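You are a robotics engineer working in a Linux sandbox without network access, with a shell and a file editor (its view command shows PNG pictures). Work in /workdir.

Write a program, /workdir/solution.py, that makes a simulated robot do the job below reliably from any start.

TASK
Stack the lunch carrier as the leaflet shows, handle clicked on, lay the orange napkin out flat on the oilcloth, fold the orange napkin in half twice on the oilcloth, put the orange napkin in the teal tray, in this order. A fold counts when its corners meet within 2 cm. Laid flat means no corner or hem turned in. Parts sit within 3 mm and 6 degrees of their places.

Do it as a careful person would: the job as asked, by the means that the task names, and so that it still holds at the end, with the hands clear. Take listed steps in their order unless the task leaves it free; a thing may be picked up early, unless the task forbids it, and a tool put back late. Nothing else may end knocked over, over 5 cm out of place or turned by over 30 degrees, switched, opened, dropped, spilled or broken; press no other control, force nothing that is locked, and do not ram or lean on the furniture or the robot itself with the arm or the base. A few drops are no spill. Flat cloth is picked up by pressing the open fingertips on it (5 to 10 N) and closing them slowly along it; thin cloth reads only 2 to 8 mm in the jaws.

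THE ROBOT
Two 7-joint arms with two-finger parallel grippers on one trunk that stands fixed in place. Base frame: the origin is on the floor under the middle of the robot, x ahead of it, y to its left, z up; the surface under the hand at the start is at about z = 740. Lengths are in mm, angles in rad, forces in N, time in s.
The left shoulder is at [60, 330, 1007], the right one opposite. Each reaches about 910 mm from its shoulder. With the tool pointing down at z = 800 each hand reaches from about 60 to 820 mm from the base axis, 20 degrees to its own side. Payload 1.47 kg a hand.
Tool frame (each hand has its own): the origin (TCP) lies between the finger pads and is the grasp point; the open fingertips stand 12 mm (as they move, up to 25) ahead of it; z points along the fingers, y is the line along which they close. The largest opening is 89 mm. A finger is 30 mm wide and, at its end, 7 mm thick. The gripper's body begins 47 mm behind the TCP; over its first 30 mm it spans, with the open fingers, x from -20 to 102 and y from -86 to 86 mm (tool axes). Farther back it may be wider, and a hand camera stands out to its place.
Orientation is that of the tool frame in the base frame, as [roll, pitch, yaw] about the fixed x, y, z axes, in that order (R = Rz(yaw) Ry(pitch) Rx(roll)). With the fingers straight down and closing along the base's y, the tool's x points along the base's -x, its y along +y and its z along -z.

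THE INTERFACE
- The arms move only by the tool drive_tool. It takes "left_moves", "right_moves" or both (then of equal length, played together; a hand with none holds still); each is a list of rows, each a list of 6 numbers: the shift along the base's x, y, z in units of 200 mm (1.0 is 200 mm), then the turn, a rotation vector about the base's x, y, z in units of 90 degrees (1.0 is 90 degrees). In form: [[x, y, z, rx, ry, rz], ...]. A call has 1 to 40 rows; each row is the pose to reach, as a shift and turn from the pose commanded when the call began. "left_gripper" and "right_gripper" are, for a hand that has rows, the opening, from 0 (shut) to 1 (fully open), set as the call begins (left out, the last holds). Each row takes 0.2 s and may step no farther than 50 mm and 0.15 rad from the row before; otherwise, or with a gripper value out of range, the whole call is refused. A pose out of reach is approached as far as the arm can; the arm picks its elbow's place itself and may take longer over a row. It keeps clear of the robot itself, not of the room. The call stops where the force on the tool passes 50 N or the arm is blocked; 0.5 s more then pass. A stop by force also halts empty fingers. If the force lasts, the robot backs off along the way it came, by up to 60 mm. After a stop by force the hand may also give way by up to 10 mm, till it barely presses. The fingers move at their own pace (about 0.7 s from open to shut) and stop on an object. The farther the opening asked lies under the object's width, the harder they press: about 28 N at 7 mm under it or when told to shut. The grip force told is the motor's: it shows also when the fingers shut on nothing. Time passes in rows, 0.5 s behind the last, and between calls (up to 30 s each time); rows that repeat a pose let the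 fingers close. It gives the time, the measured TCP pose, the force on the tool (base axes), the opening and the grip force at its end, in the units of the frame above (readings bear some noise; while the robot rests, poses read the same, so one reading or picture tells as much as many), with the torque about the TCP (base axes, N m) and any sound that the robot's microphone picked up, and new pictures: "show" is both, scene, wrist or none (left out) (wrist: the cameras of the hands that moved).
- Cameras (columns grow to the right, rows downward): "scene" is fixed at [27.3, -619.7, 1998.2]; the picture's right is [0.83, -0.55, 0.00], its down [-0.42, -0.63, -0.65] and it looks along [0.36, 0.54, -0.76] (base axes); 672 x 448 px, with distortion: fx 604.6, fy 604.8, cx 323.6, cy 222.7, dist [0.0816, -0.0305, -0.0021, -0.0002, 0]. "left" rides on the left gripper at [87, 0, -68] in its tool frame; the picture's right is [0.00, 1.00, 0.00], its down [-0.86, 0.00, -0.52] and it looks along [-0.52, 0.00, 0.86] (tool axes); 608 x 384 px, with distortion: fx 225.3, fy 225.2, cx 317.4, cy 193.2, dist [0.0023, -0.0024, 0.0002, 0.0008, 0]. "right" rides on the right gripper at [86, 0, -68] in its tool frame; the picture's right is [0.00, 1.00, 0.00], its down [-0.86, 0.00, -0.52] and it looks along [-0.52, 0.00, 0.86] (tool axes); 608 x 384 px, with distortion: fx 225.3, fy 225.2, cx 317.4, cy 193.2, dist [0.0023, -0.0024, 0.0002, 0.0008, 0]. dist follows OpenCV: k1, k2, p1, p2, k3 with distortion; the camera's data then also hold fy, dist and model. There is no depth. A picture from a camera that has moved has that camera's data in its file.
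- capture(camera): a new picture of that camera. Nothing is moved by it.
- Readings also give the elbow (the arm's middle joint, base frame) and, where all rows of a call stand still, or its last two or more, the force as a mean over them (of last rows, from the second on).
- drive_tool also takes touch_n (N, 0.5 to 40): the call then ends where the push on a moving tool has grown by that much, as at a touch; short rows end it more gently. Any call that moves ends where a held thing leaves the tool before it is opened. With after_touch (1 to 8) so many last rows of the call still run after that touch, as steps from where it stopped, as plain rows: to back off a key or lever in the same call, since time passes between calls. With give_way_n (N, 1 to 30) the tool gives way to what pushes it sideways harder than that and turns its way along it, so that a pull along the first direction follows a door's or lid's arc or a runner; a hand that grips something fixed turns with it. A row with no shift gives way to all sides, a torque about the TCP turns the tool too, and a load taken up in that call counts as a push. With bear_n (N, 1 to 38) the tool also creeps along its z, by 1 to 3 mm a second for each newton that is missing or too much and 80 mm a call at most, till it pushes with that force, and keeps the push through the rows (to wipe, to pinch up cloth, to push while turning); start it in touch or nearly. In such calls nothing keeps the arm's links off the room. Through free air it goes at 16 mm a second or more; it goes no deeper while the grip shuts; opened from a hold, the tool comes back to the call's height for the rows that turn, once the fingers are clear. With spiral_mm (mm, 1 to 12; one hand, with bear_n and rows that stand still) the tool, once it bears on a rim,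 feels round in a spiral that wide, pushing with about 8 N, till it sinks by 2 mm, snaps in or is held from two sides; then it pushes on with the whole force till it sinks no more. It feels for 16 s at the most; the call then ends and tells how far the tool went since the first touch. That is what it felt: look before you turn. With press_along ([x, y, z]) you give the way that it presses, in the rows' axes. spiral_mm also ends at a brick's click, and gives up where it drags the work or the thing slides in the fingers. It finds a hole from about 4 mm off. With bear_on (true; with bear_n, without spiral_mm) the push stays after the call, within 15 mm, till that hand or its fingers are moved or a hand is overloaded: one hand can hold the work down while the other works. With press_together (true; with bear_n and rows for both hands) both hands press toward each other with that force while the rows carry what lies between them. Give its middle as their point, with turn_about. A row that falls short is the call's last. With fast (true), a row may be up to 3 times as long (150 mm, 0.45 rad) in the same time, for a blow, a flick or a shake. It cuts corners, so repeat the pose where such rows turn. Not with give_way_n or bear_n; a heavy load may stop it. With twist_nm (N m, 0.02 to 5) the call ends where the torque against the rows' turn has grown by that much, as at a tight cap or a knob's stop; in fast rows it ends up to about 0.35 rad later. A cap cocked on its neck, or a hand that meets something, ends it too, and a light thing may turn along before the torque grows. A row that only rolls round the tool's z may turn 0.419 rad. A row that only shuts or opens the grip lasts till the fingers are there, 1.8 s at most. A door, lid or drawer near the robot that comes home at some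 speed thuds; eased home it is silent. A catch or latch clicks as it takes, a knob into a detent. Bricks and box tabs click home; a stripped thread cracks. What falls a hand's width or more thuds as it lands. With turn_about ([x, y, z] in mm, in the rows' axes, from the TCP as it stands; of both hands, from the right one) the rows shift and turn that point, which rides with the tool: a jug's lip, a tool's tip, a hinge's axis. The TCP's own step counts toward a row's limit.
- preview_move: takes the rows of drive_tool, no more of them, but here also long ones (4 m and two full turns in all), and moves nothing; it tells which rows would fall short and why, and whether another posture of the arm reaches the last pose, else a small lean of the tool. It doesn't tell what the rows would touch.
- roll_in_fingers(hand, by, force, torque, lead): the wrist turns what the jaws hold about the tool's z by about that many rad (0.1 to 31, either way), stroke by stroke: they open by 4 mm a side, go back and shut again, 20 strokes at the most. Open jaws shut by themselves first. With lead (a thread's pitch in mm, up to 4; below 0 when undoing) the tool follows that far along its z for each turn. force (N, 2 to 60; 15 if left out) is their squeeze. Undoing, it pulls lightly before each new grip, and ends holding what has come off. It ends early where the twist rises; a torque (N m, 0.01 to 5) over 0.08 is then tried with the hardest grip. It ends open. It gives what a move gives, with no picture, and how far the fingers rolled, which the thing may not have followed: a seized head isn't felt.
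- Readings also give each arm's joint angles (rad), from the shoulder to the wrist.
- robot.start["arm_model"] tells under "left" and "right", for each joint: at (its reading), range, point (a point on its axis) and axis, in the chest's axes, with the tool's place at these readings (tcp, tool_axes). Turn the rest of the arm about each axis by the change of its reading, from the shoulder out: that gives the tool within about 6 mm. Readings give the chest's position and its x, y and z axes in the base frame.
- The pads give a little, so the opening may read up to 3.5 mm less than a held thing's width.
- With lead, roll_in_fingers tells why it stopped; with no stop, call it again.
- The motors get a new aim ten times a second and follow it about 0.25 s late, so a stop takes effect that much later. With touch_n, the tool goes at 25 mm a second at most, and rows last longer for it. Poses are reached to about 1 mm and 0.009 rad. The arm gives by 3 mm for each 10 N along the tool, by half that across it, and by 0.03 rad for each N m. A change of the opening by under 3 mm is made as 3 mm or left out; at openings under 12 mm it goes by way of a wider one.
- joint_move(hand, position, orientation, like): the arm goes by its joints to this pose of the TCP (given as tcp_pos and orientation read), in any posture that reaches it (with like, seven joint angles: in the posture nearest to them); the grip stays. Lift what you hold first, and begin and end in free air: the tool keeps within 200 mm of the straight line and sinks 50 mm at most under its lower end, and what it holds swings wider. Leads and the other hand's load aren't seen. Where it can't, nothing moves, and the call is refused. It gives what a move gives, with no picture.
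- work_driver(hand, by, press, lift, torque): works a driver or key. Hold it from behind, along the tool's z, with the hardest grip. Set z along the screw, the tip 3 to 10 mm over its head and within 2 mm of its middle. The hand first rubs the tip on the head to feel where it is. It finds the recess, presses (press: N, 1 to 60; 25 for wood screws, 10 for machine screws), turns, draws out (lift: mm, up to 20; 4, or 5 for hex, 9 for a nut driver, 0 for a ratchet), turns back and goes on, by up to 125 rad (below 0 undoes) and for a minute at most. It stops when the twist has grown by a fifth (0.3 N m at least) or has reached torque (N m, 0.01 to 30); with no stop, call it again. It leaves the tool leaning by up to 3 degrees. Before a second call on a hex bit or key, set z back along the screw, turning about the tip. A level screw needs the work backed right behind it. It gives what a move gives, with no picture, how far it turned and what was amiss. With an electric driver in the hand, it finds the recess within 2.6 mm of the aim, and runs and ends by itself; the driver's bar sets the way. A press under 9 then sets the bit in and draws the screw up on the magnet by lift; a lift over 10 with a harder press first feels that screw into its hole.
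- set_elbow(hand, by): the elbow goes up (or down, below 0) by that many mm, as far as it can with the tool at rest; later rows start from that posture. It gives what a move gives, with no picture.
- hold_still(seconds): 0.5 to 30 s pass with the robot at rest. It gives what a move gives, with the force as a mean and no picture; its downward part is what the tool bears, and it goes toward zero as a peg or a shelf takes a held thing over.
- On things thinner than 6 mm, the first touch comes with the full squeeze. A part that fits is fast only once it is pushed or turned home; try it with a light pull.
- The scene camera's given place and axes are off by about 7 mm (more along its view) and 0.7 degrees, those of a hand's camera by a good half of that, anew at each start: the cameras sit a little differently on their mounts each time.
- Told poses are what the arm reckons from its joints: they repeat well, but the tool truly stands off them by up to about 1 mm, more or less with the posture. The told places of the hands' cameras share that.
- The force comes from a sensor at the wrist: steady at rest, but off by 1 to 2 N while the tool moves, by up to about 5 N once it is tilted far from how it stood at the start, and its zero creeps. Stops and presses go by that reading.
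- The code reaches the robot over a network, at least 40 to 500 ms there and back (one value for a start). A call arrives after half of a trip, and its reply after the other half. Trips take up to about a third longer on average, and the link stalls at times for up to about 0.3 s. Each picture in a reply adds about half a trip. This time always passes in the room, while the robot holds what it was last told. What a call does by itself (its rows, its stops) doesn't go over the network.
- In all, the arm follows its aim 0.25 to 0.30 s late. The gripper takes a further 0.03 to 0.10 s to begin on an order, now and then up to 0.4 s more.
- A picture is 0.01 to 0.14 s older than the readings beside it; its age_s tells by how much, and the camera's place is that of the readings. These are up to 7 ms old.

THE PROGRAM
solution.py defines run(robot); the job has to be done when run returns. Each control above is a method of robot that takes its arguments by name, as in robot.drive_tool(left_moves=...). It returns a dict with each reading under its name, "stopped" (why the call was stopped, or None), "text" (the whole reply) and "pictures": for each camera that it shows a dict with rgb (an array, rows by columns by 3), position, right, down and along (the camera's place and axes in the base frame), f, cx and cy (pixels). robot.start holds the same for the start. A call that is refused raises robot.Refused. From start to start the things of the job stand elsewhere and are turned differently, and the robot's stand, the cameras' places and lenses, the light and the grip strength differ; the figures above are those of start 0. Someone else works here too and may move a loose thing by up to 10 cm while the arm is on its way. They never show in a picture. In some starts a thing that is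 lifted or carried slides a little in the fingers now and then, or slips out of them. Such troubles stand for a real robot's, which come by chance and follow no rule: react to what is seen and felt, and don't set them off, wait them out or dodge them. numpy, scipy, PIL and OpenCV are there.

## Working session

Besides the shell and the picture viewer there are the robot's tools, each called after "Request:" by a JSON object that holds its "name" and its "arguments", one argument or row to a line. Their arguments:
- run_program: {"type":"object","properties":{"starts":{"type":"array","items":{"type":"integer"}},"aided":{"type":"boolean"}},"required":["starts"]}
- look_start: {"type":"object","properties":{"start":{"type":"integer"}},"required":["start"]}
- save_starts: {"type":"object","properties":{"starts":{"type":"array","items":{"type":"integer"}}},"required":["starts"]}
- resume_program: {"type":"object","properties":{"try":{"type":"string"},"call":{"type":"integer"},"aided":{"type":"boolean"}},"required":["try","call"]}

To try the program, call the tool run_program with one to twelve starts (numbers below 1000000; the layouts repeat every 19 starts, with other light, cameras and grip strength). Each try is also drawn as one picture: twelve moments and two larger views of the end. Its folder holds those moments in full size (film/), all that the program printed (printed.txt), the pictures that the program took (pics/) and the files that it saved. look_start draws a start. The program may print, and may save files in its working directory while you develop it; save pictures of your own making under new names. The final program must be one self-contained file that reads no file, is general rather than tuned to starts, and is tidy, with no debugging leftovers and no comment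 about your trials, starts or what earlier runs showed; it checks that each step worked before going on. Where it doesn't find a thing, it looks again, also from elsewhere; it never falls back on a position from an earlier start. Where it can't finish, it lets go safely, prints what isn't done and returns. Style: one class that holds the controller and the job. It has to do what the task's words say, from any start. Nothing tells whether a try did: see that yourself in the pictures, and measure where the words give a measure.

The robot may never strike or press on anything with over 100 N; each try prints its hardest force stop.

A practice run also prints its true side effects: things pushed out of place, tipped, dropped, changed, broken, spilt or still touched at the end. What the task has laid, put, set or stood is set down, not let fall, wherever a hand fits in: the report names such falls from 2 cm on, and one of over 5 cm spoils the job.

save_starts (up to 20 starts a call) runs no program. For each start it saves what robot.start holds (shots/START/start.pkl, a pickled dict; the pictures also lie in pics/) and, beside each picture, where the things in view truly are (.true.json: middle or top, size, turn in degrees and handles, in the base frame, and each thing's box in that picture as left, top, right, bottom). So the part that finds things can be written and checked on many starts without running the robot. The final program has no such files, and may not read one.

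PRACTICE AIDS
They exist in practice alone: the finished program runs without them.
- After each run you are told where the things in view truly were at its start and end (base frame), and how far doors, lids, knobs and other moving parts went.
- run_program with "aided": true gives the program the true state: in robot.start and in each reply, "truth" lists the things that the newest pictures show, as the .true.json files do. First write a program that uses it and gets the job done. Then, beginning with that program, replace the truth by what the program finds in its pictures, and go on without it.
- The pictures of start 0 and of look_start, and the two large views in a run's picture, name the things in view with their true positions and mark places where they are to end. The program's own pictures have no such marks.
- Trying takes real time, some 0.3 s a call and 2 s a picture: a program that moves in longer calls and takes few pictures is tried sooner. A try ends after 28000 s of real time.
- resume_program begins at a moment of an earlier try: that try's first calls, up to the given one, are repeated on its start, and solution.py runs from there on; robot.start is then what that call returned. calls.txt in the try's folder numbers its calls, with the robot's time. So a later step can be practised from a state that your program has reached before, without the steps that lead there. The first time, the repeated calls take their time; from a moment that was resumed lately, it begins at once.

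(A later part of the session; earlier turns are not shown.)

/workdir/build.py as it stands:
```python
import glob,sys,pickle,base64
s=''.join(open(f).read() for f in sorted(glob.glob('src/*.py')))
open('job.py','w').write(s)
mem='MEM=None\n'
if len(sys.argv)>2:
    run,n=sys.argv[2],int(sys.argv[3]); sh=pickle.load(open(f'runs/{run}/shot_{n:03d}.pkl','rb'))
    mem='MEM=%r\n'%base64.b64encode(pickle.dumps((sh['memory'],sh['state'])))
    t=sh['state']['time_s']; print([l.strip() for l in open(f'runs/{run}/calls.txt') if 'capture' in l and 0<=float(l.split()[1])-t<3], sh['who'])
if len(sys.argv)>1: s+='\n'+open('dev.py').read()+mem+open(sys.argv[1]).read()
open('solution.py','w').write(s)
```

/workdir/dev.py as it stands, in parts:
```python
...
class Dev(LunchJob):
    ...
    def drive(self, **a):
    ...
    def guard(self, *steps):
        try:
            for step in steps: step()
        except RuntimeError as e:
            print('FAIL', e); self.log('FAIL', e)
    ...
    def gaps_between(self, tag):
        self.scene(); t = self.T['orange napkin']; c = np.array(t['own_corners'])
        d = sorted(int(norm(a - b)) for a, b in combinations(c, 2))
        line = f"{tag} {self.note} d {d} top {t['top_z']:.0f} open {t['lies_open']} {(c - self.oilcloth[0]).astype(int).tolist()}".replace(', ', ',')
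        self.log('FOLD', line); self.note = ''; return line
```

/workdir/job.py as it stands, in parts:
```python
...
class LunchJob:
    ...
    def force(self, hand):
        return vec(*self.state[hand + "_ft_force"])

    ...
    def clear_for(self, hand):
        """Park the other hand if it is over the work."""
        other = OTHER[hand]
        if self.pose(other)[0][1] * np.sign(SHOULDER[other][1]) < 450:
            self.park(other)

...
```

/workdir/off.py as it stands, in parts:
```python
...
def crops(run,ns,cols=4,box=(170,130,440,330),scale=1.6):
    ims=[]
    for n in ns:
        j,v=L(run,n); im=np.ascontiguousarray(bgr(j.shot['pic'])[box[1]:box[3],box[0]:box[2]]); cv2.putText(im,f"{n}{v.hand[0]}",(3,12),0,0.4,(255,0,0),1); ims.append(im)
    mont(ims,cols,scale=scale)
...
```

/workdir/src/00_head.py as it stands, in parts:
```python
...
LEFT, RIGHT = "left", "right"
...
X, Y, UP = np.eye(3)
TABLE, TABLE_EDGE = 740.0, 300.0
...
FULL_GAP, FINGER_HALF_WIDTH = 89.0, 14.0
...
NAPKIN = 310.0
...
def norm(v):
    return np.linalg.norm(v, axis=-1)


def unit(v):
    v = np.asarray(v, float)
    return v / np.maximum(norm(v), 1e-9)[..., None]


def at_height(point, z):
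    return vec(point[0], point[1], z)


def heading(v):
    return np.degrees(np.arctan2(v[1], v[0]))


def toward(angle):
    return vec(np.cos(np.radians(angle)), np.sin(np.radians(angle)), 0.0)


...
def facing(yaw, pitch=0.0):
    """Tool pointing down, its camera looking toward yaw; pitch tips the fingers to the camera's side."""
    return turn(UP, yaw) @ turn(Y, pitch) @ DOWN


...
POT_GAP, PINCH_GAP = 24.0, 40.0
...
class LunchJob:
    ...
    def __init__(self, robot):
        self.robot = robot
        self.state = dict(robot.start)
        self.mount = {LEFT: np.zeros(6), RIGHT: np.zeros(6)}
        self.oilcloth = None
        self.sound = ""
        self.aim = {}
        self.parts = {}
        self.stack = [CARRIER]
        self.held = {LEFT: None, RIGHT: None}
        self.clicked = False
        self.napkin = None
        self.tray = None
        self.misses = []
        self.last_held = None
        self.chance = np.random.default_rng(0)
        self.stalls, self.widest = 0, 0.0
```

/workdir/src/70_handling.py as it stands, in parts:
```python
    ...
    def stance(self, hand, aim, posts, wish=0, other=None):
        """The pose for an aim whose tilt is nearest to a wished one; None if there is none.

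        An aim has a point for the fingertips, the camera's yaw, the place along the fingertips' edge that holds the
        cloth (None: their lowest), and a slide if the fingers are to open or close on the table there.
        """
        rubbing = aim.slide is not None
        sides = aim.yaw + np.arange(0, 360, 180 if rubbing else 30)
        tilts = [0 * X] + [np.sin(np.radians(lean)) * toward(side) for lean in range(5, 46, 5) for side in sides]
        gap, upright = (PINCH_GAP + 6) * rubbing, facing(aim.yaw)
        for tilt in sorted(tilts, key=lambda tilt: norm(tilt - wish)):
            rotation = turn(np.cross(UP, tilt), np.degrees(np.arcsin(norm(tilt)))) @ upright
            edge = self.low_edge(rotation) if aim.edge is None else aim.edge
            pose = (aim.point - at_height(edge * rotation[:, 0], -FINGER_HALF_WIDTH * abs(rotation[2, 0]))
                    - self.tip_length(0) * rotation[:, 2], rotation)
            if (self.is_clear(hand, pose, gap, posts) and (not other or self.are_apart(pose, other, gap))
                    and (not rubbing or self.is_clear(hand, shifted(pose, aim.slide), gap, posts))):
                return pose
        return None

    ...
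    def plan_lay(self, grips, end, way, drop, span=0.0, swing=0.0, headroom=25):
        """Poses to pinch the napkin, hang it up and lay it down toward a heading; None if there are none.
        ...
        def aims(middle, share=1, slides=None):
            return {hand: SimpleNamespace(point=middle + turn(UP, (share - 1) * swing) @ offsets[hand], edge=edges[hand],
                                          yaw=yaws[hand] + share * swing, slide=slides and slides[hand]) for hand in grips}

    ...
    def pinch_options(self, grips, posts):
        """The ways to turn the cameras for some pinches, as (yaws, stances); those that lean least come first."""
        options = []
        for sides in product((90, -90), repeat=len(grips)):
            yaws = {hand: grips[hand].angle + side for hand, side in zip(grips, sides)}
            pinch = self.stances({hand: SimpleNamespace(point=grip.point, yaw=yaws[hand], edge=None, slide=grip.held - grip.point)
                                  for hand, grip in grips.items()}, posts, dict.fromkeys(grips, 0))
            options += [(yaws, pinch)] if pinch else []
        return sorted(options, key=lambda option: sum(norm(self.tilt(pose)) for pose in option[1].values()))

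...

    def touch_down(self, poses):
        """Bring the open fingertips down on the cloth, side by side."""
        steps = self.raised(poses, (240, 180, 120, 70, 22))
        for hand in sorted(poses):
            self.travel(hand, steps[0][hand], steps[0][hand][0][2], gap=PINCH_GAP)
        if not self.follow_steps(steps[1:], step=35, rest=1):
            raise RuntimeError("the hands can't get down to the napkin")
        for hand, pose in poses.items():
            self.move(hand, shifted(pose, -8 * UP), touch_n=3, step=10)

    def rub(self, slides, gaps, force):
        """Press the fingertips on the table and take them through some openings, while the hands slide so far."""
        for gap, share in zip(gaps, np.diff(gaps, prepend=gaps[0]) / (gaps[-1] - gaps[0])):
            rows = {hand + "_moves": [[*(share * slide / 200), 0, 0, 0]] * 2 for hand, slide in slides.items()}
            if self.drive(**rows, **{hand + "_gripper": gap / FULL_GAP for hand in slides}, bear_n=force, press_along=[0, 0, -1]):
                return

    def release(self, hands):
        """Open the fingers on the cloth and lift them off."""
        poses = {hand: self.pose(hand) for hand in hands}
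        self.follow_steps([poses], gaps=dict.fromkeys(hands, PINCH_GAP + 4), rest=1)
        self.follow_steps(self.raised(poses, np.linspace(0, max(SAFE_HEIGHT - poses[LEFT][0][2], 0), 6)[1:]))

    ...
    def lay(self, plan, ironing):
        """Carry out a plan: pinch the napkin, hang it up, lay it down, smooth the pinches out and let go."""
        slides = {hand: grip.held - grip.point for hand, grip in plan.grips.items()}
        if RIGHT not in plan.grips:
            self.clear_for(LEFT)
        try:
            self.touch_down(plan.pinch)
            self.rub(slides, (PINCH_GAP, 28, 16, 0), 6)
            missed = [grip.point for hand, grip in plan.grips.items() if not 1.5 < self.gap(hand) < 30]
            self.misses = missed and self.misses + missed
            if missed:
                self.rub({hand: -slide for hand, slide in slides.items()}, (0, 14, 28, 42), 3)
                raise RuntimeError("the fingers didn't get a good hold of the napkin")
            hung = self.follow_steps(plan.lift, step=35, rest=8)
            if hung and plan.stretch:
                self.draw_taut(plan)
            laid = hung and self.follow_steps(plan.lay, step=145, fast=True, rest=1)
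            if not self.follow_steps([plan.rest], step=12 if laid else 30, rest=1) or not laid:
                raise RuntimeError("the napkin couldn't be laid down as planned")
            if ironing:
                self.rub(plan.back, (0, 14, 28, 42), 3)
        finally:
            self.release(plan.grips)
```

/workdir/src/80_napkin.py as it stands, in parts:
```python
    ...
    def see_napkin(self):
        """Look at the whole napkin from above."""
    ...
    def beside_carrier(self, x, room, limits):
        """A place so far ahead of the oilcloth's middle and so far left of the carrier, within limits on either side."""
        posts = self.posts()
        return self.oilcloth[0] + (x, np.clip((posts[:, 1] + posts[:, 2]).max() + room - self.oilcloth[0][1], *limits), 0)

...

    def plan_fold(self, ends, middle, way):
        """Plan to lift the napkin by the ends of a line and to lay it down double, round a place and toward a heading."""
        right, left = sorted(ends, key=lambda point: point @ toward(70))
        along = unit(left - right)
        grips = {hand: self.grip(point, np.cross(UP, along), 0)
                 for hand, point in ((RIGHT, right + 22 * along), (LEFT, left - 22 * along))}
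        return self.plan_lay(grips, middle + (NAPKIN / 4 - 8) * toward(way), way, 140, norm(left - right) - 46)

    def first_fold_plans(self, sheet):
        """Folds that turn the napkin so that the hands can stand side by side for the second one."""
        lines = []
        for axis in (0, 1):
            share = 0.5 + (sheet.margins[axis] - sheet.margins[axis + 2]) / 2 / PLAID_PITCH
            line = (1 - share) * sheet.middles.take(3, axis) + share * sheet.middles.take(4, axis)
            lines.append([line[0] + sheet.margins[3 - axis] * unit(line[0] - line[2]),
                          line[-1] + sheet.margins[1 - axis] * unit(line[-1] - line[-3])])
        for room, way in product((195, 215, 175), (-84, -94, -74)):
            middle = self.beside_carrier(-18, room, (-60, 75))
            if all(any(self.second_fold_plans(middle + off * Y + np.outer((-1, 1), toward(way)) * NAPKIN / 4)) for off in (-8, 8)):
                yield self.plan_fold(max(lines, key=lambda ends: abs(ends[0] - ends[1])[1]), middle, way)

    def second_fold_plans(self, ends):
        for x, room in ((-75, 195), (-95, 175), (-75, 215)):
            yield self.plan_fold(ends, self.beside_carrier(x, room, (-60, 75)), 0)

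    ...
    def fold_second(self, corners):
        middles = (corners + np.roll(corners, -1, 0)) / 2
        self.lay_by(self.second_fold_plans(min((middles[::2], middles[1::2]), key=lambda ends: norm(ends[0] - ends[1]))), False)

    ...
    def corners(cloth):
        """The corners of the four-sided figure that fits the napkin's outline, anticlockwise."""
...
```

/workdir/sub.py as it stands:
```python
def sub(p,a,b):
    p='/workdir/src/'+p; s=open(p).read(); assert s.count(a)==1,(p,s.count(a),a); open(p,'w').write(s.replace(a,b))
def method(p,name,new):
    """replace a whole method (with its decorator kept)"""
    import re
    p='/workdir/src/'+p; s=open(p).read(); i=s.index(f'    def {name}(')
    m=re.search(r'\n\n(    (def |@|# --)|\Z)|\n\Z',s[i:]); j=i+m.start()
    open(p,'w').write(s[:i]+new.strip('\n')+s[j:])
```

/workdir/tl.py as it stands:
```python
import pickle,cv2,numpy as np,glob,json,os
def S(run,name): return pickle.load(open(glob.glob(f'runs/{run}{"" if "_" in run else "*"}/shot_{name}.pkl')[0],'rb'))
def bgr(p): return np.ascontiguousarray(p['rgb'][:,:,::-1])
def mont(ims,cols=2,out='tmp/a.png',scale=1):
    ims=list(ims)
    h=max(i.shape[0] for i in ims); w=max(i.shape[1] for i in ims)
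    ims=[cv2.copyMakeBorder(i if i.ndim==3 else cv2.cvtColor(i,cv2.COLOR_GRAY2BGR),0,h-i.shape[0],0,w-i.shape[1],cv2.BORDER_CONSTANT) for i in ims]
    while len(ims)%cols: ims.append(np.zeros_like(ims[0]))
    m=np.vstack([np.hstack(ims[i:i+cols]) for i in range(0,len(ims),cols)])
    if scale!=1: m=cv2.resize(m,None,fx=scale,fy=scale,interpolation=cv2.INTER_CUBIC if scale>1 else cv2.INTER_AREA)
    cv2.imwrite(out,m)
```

Request:
{"name": "resume_program", "arguments": {
  "try": "030_start6",
  "call": 211,
  "aided": true
}}

```text
start 6: the program ran to its end; ended at 573 s after 123 calls; force stops 0; side effects: none; picture: runs/031_start6/film.png
truly, at the start (base frame, mm): lunch carrier middle [548.0, -13.0, 835.0], turned -88.0 degrees; red lunch pot middle [391.0, -13.0, 767.0], turned -91.0 degrees; yellow lunch pot middle [700.0, -21.0, 767.0], turned -85.0 degrees; carrier lid middle [385.0, -178.0, 754.0], turned -93.0 degrees; lunch spoon middle [677.0, -214.0, 746.0], turned 94.0 degrees; carrier handle middle [663.0, -146.0, 755.0], turned 8.0 degrees; orange napkin middle [472.0, 577.0, 762.0], its own corners [[507.0, 579.0, 741.0], [477.0, 460.0, 741.0], [522.0, 566.0, 766.0], [403.0, 708.0, 754.0]], 20% lying open; oilcloth top [540.0, 270.0, 740.0], turned -90.0 degrees; lunch tray top [690.0, 590.0, 744.0], turned -90.0 degrees; red stave middle [568.0, -317.0, 814.0], turned -90.0 degrees; blue stave middle [614.0, -317.0, 814.0], turned -90.0 degrees
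truly, at the end (base frame, mm): lunch carrier middle [548.0, -13.0, 835.0], turned -88.0 degrees; red lunch pot middle [391.0, -13.0, 767.0], turned -91.0 degrees; yellow lunch pot middle [700.0, -21.0, 767.0], turned -85.0 degrees; carrier lid middle [385.0, -178.0, 754.0], turned -93.0 degrees; lunch spoon middle [677.0, -214.0, 746.0], turned 94.0 degrees; carrier handle middle [663.0, -146.0, 755.0], turned 8.0 degrees; orange napkin middle [533.0, 254.0, 744.0], its own corners [[685.0, 329.0, 741.0], [666.0, 341.0, 742.0], [371.0, 307.0, 741.0], [387.0, 311.0, 741.0]], 48% lying open; oilcloth top [540.0, 270.0, 740.0], turned -90.0 degrees; lunch tray top [690.0, 590.0, 744.0], turned -90.0 degrees; white stave middle [568.0, -473.0, 814.0], turned -90.0 degrees; blue stave middle [568.0, -395.0, 814.0], turned -90.0 degrees; tension hoop middle [444.0, -383.0, 748.0], turned -60.0 degrees; white stave middle [614.0, -395.0, 814.0], turned -90.0 degrees; red stave middle [568.0, -317.0, 814.0], turned -90.0 degrees; blue stave middle [614.0, -317.0, 814.0], turned -90.0 degrees; red stave middle [660.0, -395.0, 814.0], turned -90.0 degrees
(-100, 45, 10, 40, 4, 'z765.7', 2.1)
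(0, 45, 16, 40, 4, 'z765.3', 2.1)
(100, 45, 26, 40, 4, 'z764.9', 5.2)
(-100, -5, 3, 40, 4, 'z765.8', 2.1)
(0, -5, 10, 64, 6, 'z761.3', 10.1)
(100, -5, 10, 40, 2, 'z765.5', 4.0)
(-100, -50, 10, 40, 4, 'z765.6', 6.1)
(0, -50, 16, 40, 4, 'z765.4', 6.3)
(100, -50, 26, 40, 4, 'z765.3', 6.1)
```

```bash
cd /workdir && python - <<'EOF'
from off import *
crops('031_start6',range(1,10),cols=3,box=(150,90,490,340),scale=1.45)
EOF
```

```text
(no output)
```

View /workdir/tmp/a.png

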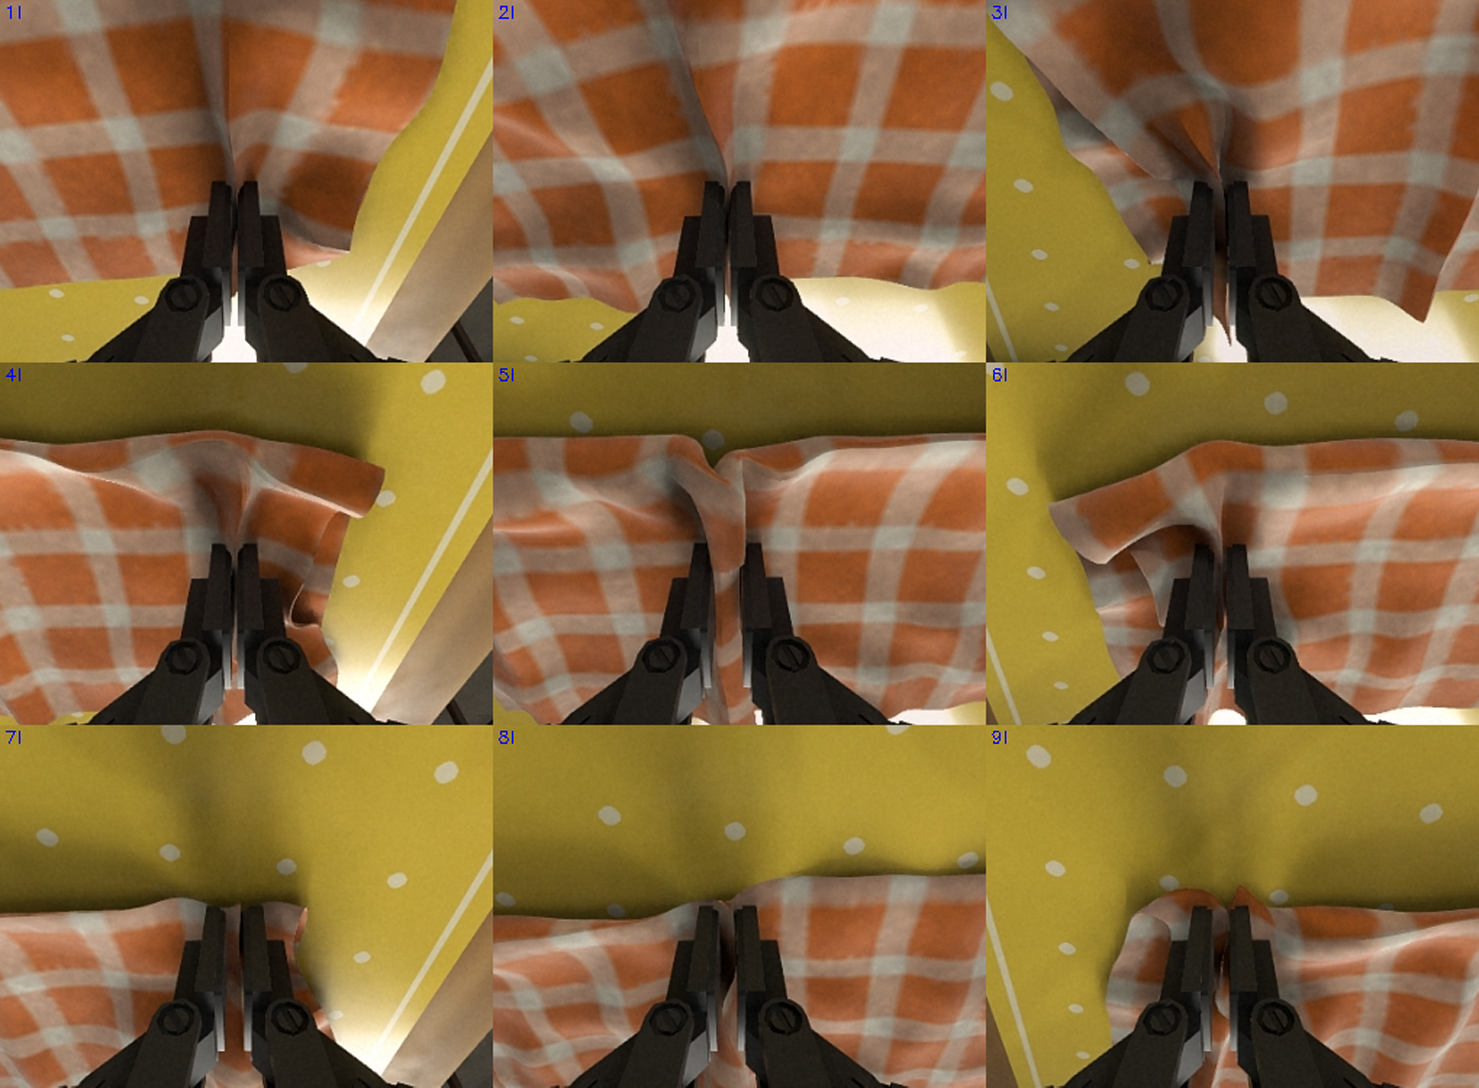

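```bash
cd /workdir && python - <<'EOF'
from sub import *
sub('70_handling.py','gap, upright = (PINCH_GAP + 6) * rubbing, facing(aim.yaw)','gap, upright = (aim.opening + 6) * rubbing, facing(aim.yaw)')
sub('70_handling.py','''yaw=yaws[hand] + share * swing, slide=slides and slides[hand]) for hand in grips}''','''yaw=yaws[hand] + share * swing, slide=slides and slides[hand],
                                          opening=grip.opening) for hand, grip in grips.items()}''')
sub('70_handling.py','edge=None, slide=grip.held - grip.point)','edge=None, slide=grip.held - grip.point,\n                                                        opening=grip.opening)')
sub('70_handling.py','def touch_down(self, poses):','def touch_down(self, poses, opening):')
sub('70_handling.py','steps[0][hand][0][2], gap=PINCH_GAP)','steps[0][hand][0][2], gap=opening)')
method('70_handling.py','rub','''
    def rub(self, slides, start, stop, force):
        """Press the fingertips on the table and take them slowly from one opening to another, while the hands slide."""
        def press(gap, share, rows):
            return self.drive(**{hand + "_moves": [[*(share * slide / 200), 0, 0, 0]] * rows for hand, slide in slides.items()},
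                              **{hand + "_gripper": gap / FULL_GAP for hand in slides}, bear_n=force, press_along=[0, 0, -1])

        for rows in (2, 5, 5, 5):
            if press(start, 0, rows):
                raise RuntimeError("the fingertips can't press on the napkin")
            if min(self.force(hand)[2] for hand in slides) > 0.6 * force:
                break
        gaps = np.linspace(start, stop, round(abs(stop - start) / 13) + 1)[1:]
        for gap in gaps:
            press(gap, 1 / len(gaps), 2)
''')
sub('70_handling.py','def release(self, hands):','def release(self, hands, opening):')
sub('70_handling.py','dict.fromkeys(hands, PINCH_GAP + 4)','dict.fromkeys(hands, opening + 4)')
sub('70_handling.py','''        if RIGHT not in plan.grips:
            self.clear_for(LEFT)
        try:
            self.touch_down(plan.pinch)
            self.rub(slides, (PINCH_GAP, 28, 16, 0), 6)''','''        opening = plan.grips[LEFT].opening
        if RIGHT not in plan.grips:
            self.clear_for(LEFT)
        try:
            self.touch_down(plan.pinch, opening)
            self.rub(slides, opening, 0, 6 if opening == PINCH_GAP else 10)''')
sub('70_handling.py','slides.items()}, (0, 14, 28, 42), 3)','slides.items()}, 0, opening + 2, 3)')
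sub('70_handling.py','self.rub(plan.back, (0, 14, 28, 42), 3)','self.rub(plan.back, 0, opening + 2, 3)')
sub('70_handling.py','self.release(plan.grips)','self.release(plan.grips, opening)')
method('80_napkin.py','grip','''
    def grip(point, closing, opening=PINCH_GAP, sliding=True):
        """A pinch at a point; a hand that slides along its closing direction keeps the finger on that side in place."""
        point = at_height(point, TABLE)
        return SimpleNamespace(point=point, angle=heading(closing), opening=opening,
                               held=point + sliding * opening / 2 * unit(closing))
''')
method('80_napkin.py','plan_fold','''
    def plan_fold(self, ends, middle, way, opening):
        """Plan to lift the napkin by the ends of a line and to lay it down double, round a place and toward a heading."""
        right, left = sorted(ends, key=lambda point: point @ toward(70))
        along, drop = unit(left - right), (NAPKIN - opening) / 2
        grips = {hand: self.grip(point, np.cross(UP, along), opening, False)
                 for hand, point in ((RIGHT, right + 22 * along), (LEFT, left - 22 * along))}
        return self.plan_lay(grips, middle + (drop - NAPKIN / 4 + 10) * toward(way), way, drop + 5, norm(left - right) - 46)
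''')
sub('80_napkin.py','abs(ends[0] - ends[1])[1]), middle, way)','abs(ends[0] - ends[1])[1]), middle, way, PINCH_GAP)')
sub('80_napkin.py','self.beside_carrier(x, room, (-60, 75)), 0)','self.beside_carrier(x, room, (-60, 75)), 0, self.wide)')
sub('00_head.py','        self.stalls, self.widest = 0, 0.0\n','        self.stalls, self.widest = 0, 0.0\n        self.wide = 60\n')
s=open('dev.py').read()
s=s.replace('''    def rub(self, slides, gaps, force):
        super().rub(slides, gaps, force)
        if gaps[-1] == 0:''','''    def rub(self, slides, start, stop, force):
        super().rub(slides, start, stop, force)
        if stop == 0:''')
open('dev.py','w').write(s)
EOF
cat > exp.py <<'EOF'
def run(robot):
    j=Dev(robot); O=j.oilcloth[0]; j.edge=0; j.wide=60
    def main():
        c=j.see_napkin(); k=j.corners(c); j.note=''
        j.fold_second(k); print(j.gaps_between('f2'))
        c=j.see_napkin(); k=j.corners(c); print(norm(k-np.roll(k,1,0)))
    j.guard(main)
EOF
python build.py exp.py 030_start6 1
```

```text
['211 354.2 s capture'] see_napkin/look_down/look_at
```

Request:
{"name": "resume_program", "arguments": {
  "try": "030_start6",
  "call": 211,
  "aided": true
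}}

```text
start 6: the program ran to its end; ended at 406 s after 27 calls; force stops 0; side effects: none; picture: runs/032_start6/film.png
truly, at the start (base frame, mm): lunch carrier middle [548.0, -13.0, 835.0], turned -88.0 degrees; red lunch pot middle [391.0, -13.0, 767.0], turned -91.0 degrees; yellow lunch pot middle [700.0, -21.0, 767.0], turned -85.0 degrees; carrier lid middle [385.0, -178.0, 754.0], turned -93.0 degrees; lunch spoon middle [677.0, -214.0, 746.0], turned 94.0 degrees; carrier handle middle [663.0, -146.0, 755.0], turned 8.0 degrees; orange napkin middle [472.0, 577.0, 762.0], its own corners [[507.0, 579.0, 741.0], [477.0, 460.0, 741.0], [522.0, 566.0, 766.0], [403.0, 708.0, 754.0]], 20% lying open; oilcloth top [540.0, 270.0, 740.0], turned -90.0 degrees; lunch tray top [690.0, 590.0, 744.0], turned -90.0 degrees; red stave middle [568.0, -317.0, 814.0], turned -90.0 degrees; blue stave middle [614.0, -317.0, 814.0], turned -90.0 degrees
truly, at the end (base frame, mm): lunch carrier middle [548.0, -13.0, 835.0], turned -88.0 degrees; red lunch pot middle [391.0, -13.0, 767.0], turned -91.0 degrees; yellow lunch pot middle [700.0, -21.0, 767.0], turned -85.0 degrees; carrier lid middle [385.0, -178.0, 754.0], turned -93.0 degrees; lunch spoon middle [677.0, -214.0, 746.0], turned 94.0 degrees; carrier handle middle [663.0, -146.0, 755.0], turned 8.0 degrees; orange napkin middle [472.0, 264.0, 747.0], its own corners [[404.0, 320.0, 741.0], [439.0, 342.0, 741.0], [406.0, 369.0, 741.0], [409.0, 347.0, 741.0]], 28% lying open; oilcloth top [540.0, 270.0, 740.0], turned -90.0 degrees; lunch tray top [690.0, 590.0, 744.0], turned -90.0 degrees; white stave middle [568.0, -473.0, 814.0], turned -90.0 degrees; blue stave middle [568.0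, -395.0, 814.0], turned -90.0 degrees; tension hoop middle [444.0, -383.0, 748.0], turned -60.0 degrees; white stave middle [614.0, -395.0, 814.0], turned -90.0 degrees; red stave middle [568.0, -317.0, 814.0], turned -90.0 degrees; blue stave middle [614.0, -317.0, 814.0], turned -90.0 degrees; red stave middle [660.0, -395.0, 814.0], turned -90.0 degrees
f2  r10.7/5 l4.4/15 d [22,27,30,41,42,49] top 775 open 0.28 [[-135,50,1],[-100,72,1],[-133,99,1],[-130,77,1]]
[162.5 169.3 157.9 169.9]
```

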